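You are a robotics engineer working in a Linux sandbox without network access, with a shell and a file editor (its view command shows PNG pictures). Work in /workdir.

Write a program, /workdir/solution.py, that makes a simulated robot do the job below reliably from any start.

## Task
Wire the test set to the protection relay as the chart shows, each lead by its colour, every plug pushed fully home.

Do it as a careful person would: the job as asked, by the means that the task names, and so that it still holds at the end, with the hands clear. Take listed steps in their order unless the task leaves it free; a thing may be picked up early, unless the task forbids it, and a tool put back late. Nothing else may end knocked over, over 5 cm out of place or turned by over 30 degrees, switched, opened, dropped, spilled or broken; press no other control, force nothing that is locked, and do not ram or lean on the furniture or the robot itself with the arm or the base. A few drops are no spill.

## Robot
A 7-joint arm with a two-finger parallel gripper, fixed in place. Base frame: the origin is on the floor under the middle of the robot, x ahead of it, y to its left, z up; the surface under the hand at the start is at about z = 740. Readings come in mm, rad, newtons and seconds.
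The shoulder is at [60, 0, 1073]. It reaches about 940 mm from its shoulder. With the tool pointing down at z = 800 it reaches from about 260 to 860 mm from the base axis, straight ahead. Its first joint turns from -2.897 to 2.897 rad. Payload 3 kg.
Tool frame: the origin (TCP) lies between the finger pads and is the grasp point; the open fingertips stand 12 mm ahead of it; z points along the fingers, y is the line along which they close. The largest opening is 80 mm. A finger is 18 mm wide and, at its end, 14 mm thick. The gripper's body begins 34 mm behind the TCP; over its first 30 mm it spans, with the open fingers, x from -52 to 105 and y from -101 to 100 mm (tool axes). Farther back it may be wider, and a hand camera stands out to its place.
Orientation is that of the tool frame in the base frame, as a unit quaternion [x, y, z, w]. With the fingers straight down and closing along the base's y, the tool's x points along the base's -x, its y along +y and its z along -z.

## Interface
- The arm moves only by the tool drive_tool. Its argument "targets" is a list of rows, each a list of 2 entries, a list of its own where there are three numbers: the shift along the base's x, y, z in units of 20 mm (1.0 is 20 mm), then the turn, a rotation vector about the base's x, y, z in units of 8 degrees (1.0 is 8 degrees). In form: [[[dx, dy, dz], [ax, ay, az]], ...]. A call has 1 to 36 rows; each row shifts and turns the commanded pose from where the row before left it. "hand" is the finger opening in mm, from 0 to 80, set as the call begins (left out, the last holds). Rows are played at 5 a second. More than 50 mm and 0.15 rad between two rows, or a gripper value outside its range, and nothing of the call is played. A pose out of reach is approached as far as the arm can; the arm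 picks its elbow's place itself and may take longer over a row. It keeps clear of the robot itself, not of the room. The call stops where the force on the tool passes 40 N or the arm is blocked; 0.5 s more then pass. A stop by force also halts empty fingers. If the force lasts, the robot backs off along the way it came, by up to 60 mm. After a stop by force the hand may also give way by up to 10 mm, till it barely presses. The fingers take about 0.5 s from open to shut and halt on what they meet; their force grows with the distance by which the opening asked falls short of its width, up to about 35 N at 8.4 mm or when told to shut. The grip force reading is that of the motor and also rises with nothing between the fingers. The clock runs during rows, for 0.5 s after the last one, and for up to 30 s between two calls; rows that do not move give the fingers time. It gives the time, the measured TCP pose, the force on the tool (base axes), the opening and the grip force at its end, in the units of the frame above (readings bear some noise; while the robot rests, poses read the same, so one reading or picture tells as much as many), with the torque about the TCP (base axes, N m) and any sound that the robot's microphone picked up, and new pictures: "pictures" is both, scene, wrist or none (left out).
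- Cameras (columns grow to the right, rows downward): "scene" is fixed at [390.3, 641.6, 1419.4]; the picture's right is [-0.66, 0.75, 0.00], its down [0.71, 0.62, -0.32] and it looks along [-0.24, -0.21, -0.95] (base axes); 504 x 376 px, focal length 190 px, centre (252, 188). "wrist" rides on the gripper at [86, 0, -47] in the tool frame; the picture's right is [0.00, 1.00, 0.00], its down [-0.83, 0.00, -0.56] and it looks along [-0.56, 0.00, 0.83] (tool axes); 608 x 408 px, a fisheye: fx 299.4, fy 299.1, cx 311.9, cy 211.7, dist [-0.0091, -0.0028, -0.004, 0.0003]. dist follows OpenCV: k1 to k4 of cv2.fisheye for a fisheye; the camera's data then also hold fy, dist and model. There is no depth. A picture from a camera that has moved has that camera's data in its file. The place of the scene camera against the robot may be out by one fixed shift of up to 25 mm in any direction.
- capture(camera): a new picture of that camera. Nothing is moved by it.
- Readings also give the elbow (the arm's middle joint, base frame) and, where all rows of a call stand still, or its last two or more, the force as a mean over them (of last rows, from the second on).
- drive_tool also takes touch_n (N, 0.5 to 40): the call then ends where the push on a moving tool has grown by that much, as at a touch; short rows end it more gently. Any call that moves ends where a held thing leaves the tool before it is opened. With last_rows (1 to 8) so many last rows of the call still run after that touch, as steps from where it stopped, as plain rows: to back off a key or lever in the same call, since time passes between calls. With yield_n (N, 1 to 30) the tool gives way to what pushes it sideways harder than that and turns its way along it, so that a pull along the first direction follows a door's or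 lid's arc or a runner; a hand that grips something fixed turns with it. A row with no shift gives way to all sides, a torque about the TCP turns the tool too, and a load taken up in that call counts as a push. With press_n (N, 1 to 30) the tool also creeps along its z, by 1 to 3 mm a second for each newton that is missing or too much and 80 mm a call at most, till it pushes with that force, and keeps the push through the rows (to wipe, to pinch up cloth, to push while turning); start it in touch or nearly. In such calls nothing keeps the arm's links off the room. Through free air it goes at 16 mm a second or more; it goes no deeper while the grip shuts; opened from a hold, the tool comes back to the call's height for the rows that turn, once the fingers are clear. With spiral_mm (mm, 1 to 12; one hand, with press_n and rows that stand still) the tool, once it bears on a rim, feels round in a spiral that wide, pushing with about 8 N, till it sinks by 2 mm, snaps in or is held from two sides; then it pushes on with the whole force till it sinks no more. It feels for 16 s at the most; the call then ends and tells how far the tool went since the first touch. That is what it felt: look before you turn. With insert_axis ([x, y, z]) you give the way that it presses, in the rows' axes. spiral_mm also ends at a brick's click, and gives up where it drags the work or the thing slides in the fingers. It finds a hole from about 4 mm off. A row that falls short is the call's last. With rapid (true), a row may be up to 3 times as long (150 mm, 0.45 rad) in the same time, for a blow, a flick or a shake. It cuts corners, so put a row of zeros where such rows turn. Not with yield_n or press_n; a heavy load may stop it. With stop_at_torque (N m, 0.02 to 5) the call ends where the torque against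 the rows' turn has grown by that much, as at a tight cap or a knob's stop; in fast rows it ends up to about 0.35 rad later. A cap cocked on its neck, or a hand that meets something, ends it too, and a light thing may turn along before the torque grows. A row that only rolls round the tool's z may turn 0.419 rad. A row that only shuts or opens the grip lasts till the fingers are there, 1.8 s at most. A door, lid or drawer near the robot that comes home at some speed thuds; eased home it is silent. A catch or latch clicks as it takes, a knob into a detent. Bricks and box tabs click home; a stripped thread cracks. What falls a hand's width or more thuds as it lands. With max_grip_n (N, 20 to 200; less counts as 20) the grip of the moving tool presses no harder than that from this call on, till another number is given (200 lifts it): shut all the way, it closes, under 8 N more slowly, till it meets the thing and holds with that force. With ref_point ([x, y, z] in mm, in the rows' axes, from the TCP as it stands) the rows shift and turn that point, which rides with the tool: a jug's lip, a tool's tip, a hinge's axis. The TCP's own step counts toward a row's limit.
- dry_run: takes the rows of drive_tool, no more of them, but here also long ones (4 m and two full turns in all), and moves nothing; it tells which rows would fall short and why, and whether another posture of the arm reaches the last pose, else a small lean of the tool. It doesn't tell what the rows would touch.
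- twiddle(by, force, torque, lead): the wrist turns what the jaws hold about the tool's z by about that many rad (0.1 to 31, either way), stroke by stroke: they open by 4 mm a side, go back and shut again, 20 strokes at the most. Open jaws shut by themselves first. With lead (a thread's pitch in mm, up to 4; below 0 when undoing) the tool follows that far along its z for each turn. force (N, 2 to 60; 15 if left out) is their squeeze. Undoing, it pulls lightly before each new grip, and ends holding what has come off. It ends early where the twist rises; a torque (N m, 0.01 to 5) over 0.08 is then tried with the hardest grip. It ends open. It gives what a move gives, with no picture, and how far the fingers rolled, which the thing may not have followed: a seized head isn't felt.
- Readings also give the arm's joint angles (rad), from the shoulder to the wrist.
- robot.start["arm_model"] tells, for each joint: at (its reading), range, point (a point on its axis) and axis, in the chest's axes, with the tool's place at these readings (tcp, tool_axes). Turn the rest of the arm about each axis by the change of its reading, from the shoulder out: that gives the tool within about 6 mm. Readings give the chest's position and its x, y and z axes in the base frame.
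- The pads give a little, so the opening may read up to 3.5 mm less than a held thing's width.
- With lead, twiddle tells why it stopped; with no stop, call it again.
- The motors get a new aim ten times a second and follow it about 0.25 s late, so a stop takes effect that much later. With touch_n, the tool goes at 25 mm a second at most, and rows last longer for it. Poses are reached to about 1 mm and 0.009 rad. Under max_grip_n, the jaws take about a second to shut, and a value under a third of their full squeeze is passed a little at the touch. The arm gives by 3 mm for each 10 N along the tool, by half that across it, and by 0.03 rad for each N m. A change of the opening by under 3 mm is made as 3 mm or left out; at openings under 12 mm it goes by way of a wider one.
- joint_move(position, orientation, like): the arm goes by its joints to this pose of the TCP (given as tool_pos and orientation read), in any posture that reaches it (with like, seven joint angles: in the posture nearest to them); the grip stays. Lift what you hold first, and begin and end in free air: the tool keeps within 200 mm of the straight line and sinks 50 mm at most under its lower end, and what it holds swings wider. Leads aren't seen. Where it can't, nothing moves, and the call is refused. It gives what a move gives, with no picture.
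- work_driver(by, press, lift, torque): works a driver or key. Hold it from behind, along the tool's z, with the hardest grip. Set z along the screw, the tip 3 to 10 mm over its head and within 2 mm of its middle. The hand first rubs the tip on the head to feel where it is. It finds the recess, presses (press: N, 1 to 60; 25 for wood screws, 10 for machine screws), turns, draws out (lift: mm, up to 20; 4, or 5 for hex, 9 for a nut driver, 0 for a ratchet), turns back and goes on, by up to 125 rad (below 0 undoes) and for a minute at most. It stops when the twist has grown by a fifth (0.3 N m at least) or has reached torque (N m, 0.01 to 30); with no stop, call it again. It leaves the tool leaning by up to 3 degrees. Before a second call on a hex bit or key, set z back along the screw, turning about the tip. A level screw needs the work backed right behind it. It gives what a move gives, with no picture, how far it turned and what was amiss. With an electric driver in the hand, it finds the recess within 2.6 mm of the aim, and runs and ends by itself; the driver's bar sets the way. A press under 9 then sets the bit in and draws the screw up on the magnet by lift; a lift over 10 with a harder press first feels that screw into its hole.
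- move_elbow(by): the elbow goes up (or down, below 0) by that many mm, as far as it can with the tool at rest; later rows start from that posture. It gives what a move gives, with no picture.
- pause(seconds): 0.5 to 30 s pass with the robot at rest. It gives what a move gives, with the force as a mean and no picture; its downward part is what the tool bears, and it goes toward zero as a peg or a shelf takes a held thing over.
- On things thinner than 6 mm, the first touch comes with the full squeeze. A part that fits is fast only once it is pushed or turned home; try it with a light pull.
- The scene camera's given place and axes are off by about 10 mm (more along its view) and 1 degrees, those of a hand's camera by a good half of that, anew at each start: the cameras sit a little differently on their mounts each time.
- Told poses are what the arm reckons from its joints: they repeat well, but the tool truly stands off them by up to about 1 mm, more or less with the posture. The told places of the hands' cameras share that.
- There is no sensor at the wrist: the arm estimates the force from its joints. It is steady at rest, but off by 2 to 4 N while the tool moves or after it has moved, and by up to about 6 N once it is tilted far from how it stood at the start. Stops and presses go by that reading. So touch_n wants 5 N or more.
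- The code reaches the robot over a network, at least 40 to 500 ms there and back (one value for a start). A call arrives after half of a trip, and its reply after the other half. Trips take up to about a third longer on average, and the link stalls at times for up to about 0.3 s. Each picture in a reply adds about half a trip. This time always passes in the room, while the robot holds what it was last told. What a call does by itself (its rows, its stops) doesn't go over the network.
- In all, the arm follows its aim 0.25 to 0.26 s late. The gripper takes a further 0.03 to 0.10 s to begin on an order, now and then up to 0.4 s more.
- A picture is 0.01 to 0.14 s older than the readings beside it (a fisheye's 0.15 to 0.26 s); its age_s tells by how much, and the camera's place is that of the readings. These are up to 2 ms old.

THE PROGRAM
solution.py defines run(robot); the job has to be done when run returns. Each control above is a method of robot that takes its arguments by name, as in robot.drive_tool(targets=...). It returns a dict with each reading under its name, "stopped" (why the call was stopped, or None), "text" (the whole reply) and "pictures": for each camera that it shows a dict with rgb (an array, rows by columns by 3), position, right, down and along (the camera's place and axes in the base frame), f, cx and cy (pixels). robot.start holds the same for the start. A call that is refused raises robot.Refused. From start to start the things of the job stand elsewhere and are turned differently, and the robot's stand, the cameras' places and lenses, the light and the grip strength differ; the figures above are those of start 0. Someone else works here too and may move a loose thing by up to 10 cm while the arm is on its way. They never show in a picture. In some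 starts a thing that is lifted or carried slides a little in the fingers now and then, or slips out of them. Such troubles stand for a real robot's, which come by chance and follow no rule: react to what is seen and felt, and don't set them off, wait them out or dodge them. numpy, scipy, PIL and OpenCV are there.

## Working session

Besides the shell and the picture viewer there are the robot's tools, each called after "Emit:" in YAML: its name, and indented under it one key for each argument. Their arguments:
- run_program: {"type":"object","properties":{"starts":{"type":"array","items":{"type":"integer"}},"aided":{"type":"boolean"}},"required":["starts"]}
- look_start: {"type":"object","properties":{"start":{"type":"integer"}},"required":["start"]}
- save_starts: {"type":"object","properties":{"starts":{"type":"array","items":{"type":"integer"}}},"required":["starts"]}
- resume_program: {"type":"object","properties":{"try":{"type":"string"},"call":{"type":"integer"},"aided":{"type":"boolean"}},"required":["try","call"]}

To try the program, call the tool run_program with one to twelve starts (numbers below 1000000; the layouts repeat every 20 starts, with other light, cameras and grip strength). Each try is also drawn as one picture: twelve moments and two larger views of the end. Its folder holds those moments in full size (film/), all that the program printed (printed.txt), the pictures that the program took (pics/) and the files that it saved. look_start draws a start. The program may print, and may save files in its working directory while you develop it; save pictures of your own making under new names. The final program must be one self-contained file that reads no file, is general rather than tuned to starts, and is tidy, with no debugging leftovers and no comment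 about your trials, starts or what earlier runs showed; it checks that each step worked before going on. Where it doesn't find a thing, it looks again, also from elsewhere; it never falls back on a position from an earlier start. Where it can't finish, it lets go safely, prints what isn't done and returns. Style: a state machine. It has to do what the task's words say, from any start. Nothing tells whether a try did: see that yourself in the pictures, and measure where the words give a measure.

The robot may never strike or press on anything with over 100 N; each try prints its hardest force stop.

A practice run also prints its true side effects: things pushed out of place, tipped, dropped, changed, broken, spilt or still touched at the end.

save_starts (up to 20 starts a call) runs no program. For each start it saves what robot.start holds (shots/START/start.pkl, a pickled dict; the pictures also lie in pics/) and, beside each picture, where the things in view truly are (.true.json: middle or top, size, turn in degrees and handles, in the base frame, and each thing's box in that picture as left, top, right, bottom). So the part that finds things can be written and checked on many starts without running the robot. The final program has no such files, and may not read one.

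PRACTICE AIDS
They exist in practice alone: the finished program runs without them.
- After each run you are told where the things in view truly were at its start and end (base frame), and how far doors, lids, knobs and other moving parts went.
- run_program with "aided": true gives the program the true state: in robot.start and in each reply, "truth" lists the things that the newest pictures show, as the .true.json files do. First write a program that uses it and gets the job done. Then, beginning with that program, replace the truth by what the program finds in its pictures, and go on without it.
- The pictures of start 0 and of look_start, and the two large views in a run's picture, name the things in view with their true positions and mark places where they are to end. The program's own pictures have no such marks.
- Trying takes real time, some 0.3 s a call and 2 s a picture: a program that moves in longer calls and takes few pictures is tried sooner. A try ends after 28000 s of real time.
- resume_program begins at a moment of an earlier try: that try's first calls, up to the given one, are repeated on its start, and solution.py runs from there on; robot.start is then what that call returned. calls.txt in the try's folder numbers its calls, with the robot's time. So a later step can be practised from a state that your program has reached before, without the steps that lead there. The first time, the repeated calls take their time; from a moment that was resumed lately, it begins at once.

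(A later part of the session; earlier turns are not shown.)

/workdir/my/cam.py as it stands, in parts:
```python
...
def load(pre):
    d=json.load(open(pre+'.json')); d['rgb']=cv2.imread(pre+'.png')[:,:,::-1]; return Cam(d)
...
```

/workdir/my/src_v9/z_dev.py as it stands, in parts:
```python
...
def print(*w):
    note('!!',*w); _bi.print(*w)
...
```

View /workdir/my/end_check_0.png

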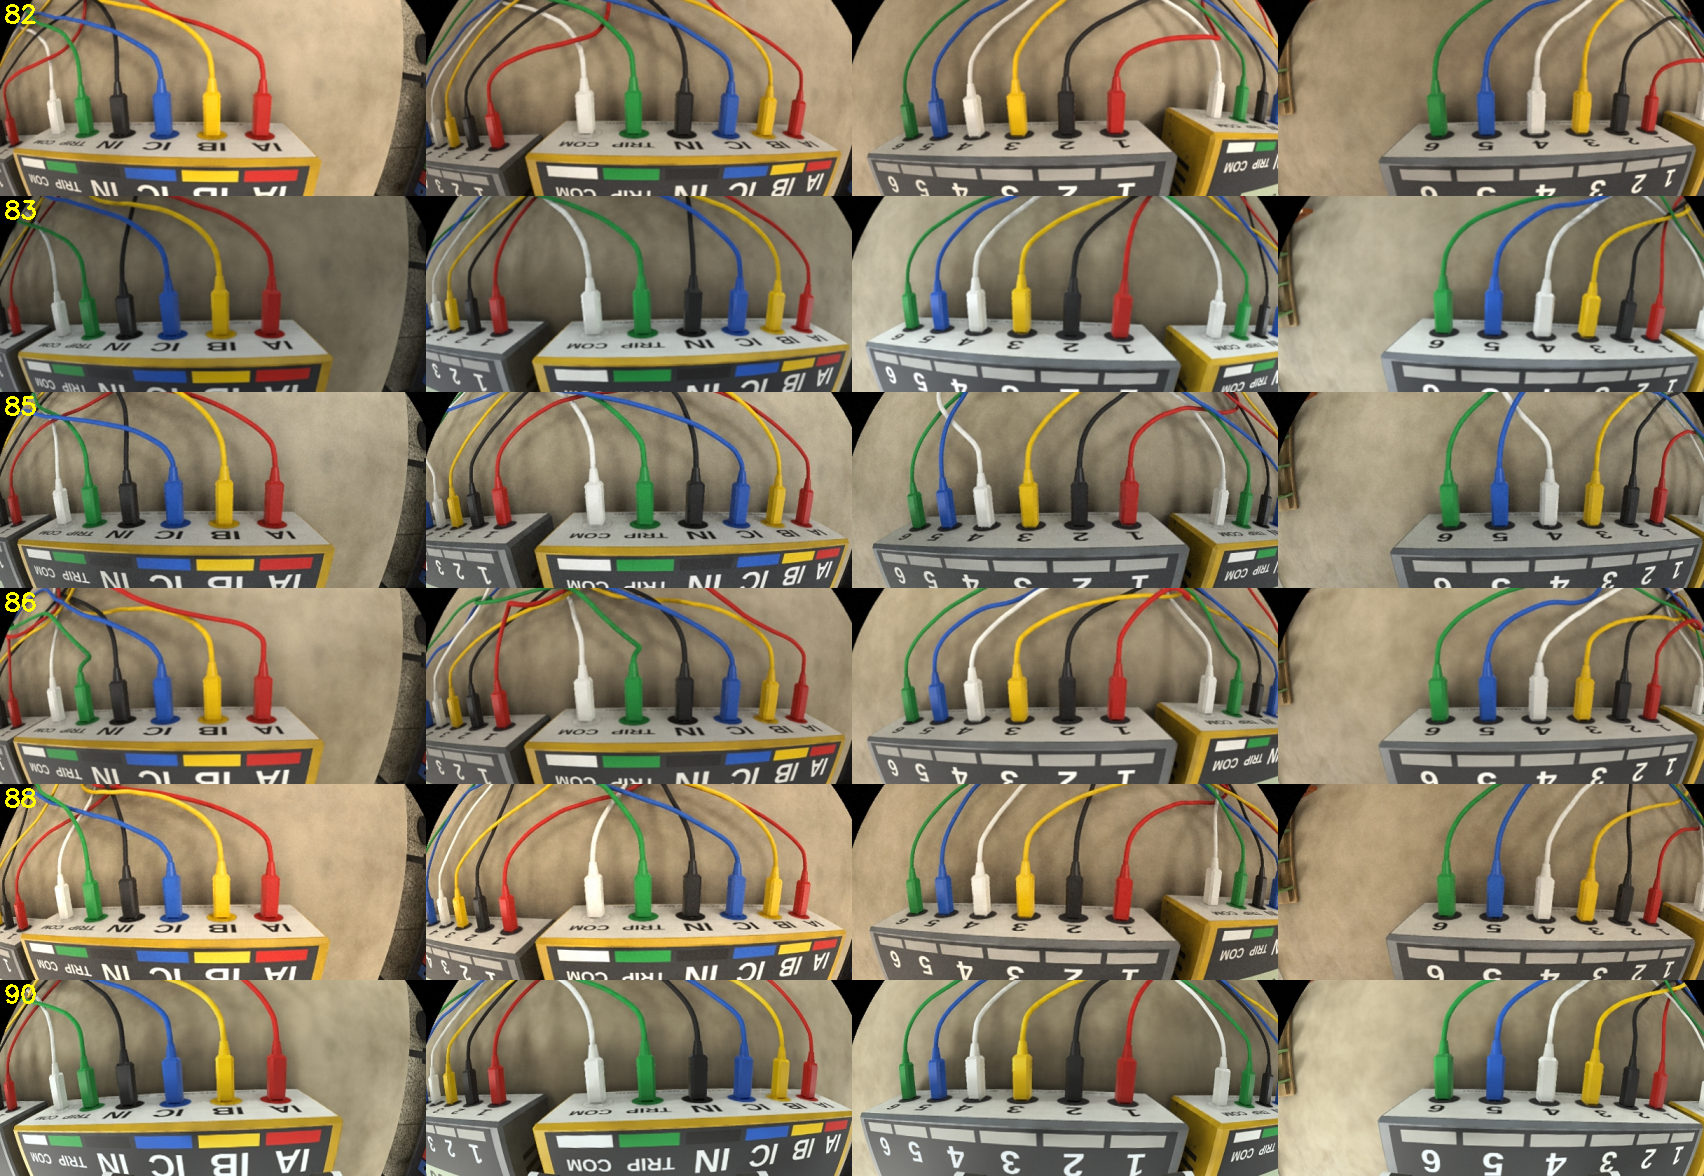

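View /workdir/my/end_check_1.png

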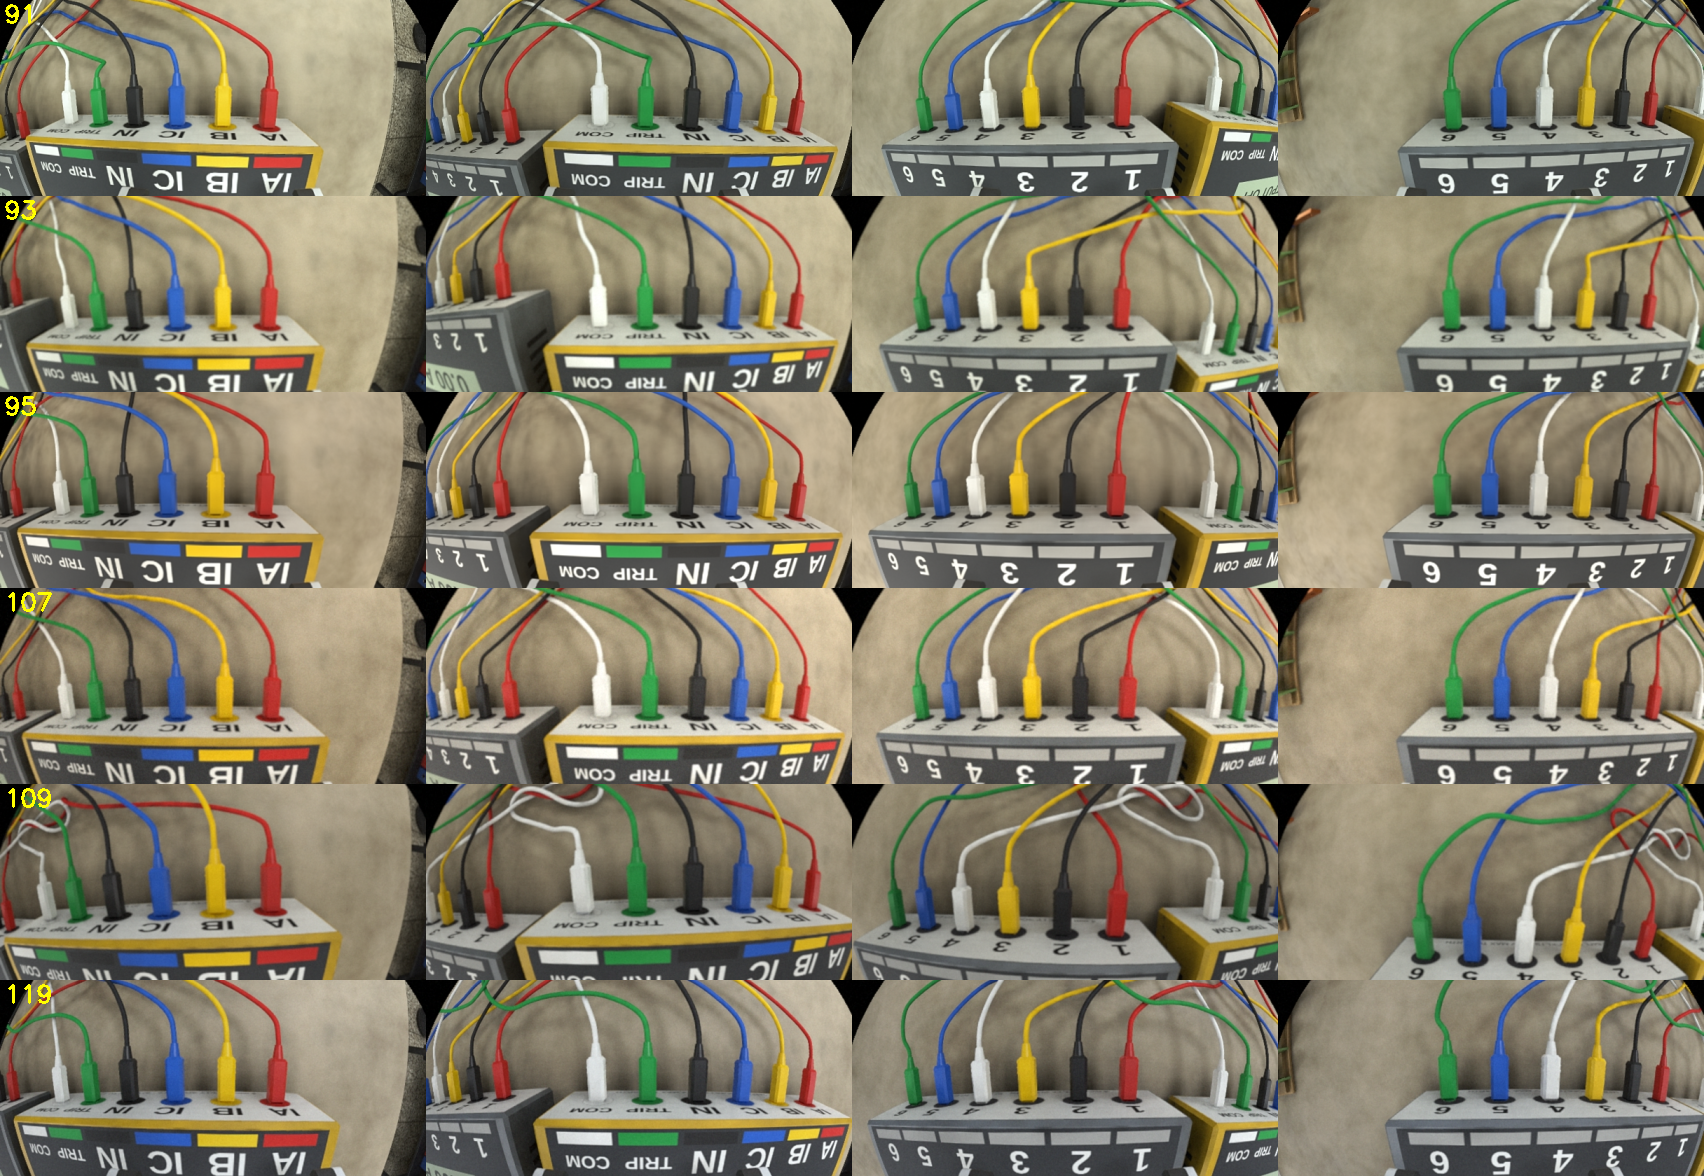

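View /workdir/my/first_check.png

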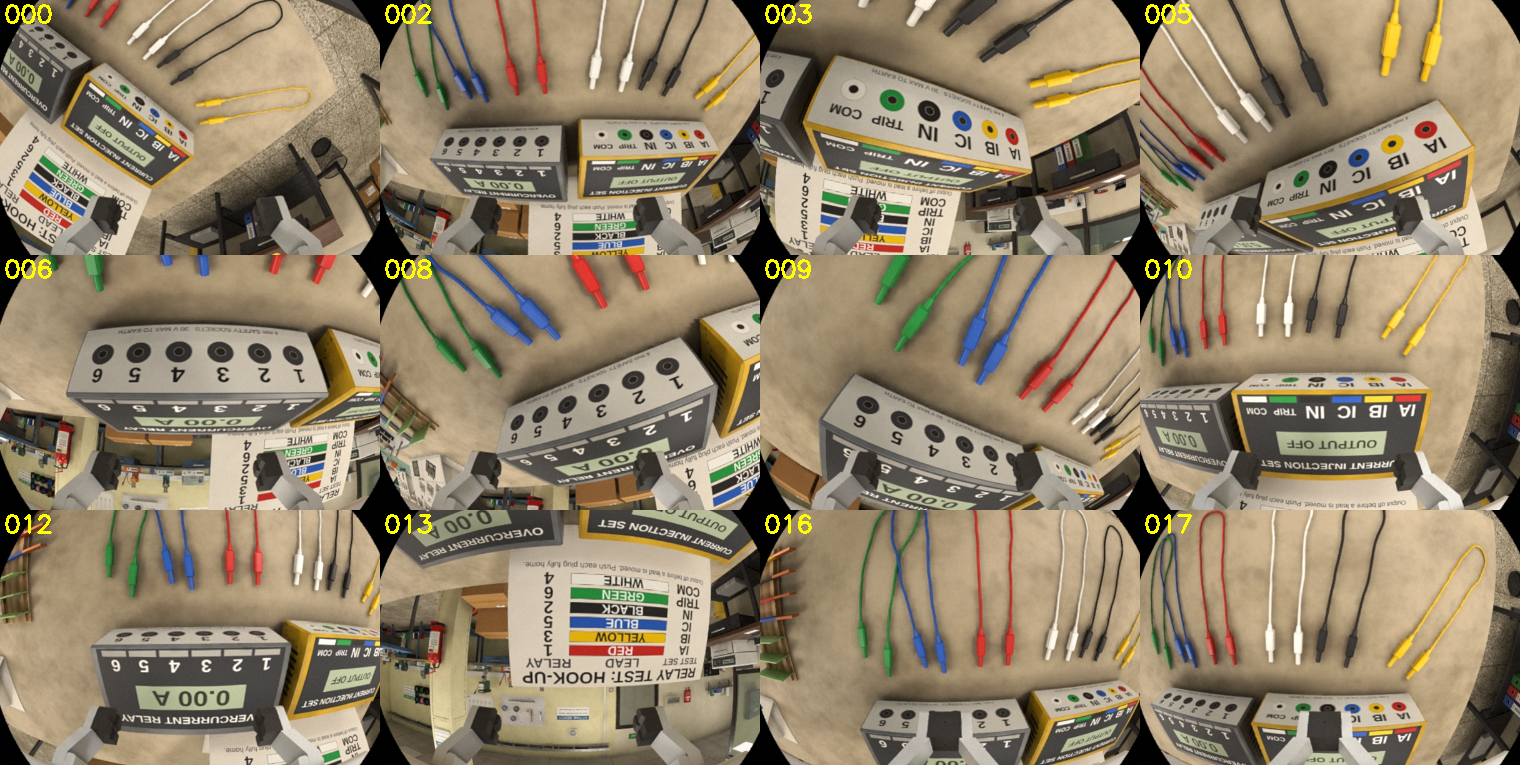

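```bash
cd /workdir && python3 - <<'E'
import glob, cv2, json, numpy as np
S=[82,83,85,86,88,90,91,93,95,107,109,119]
ref=json.load(open('runs/022_start82/pics/013_wrist.json')); print({k:ref[k] for k in ref if k in('position','along')})
ims=[]
for s in S:
    fs=sorted(glob.glob(f'runs/022_start{s}/pics/*_wrist.png'))[:18]
    def d(f):
        j=json.load(open(f[:-3]+'json'))
        if 'along' not in j: return 1e9
        return np.linalg.norm(np.array(j['along'])-ref['along'])*300+np.linalg.norm(np.array(j['position'])-ref['position'])
    f=min(fs,key=d)
    im=cv2.imread(f)[::-1,::-1].copy()[70:380,40:540].copy(); cv2.putText(im,str(s),(4,22),0,0.8,(0,255,255),2); ims.append(im)
cv2.imwrite('my/chart_check.png',np.vstack([np.hstack(ims[i:i+3]) for i in (0,3,6,9)]))
E
grep -nE "open\(|np\.load|imread|imwrite|pickle|truth|sleep" solution.py; python3 -m py_compile solution.py && echo compiles; cmp solution.py runs/022_start90/solution.py && echo "same as the file tried"
```

```text
{'position': [288.2, -493.6, 1004.8], 'along': [0.7085, -0.6823, -0.1799]}
compiles
same as the file tried
```

View /workdir/my/chart_check.png

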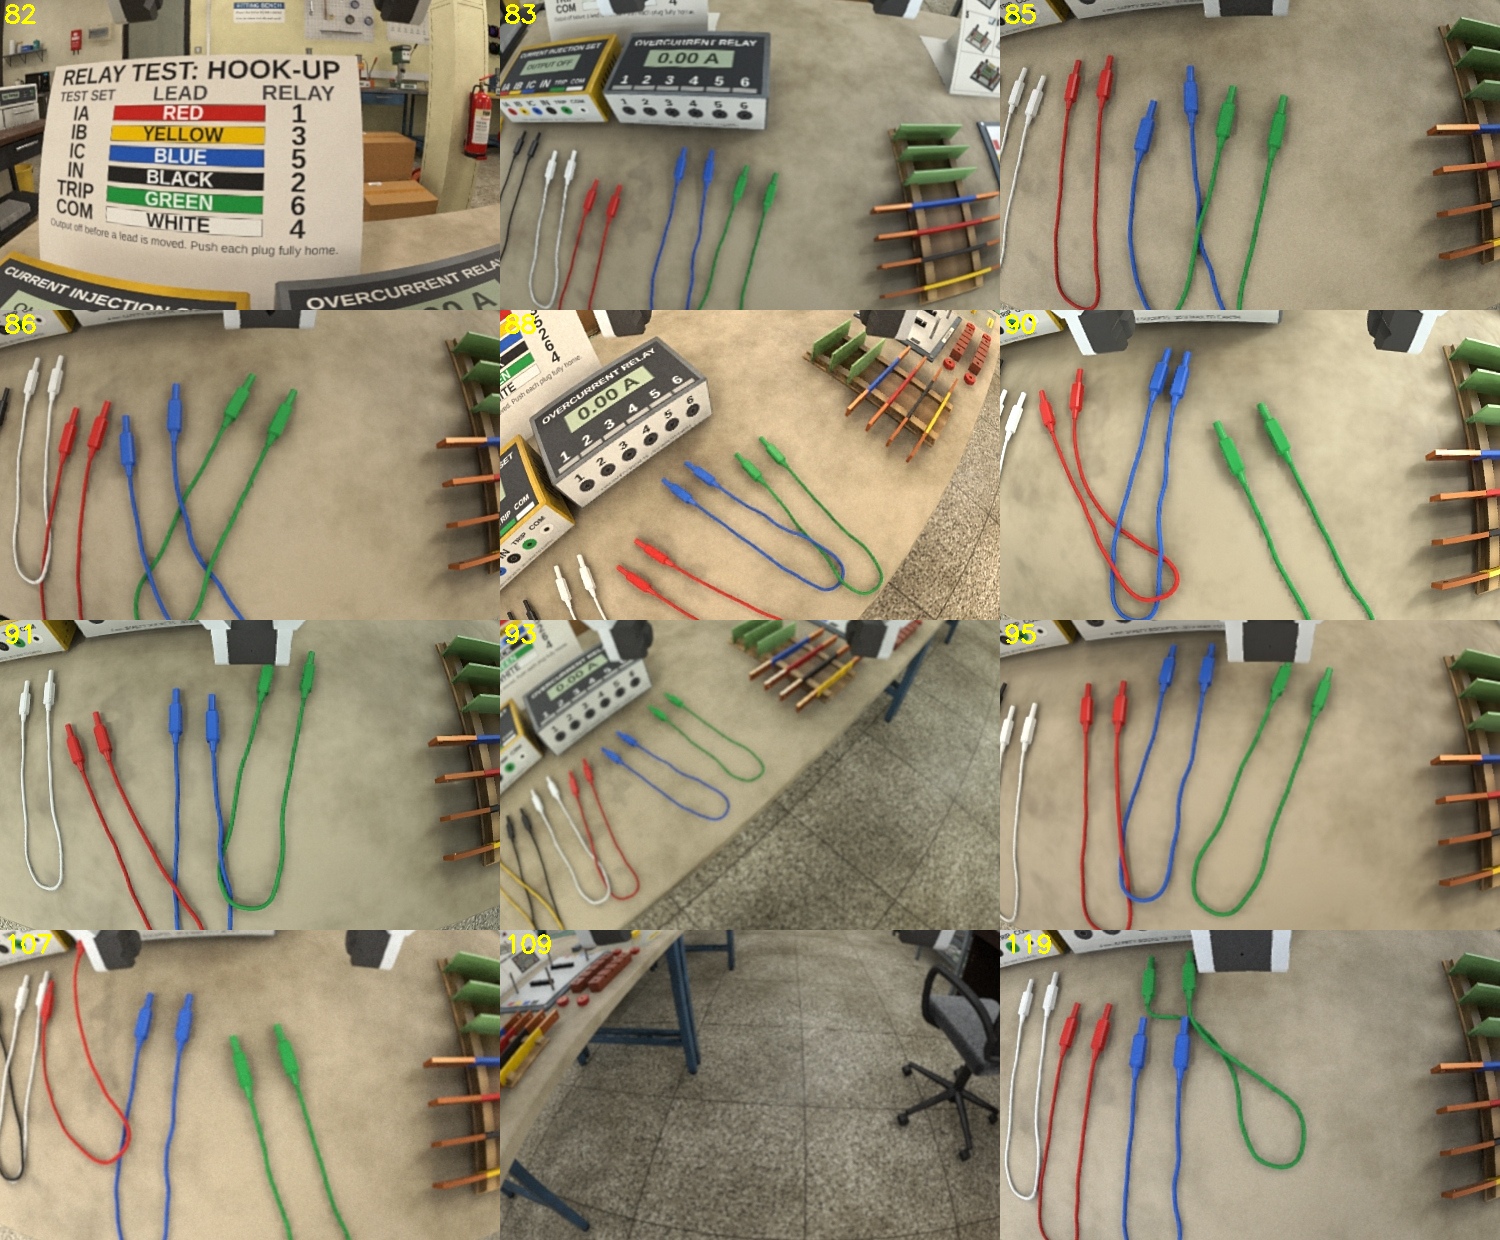

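```bash
cd /workdir && python3 - <<'E'
import glob, cv2, json, numpy as np
S=[82,83,85,86,88,90,91,93,95,107,109,119]
ims=[]
for s in S:
    fs=sorted(glob.glob(f'runs/022_start{s}/pics/*_wrist.png'))[:18]
    def d(f):
        j=json.load(open(f[:-3]+'json'))
        return abs(j['along'][2]+0.18)*300+abs(j['position'][2]-1005) if 'along' in j else 1e9
    f=min(fs,key=d)
    im=cv2.imread(f)[::-1,::-1].copy()[90:370,50:470].copy(); cv2.putText(im,str(s),(4,22),0,0.8,(0,255,255),2); ims.append(im)
cv2.imwrite('my/chart_check2.png',np.vstack([np.hstack(ims[i:i+4]) for i in (0,4,8)]))
E
```

```text
(no output)
```

View /workdir/my/chart_check2.png

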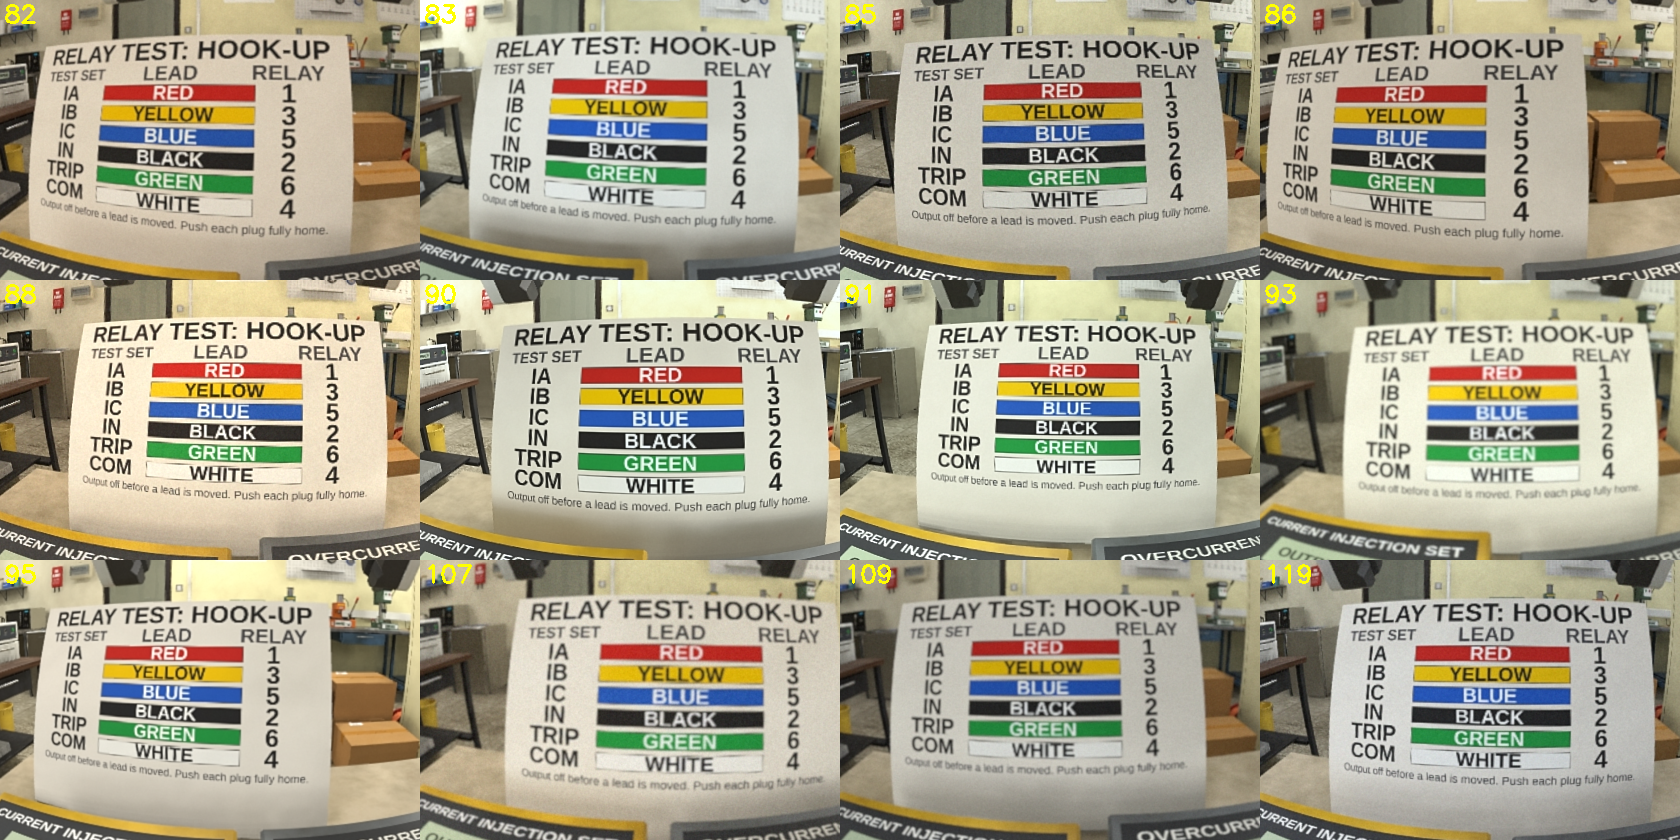

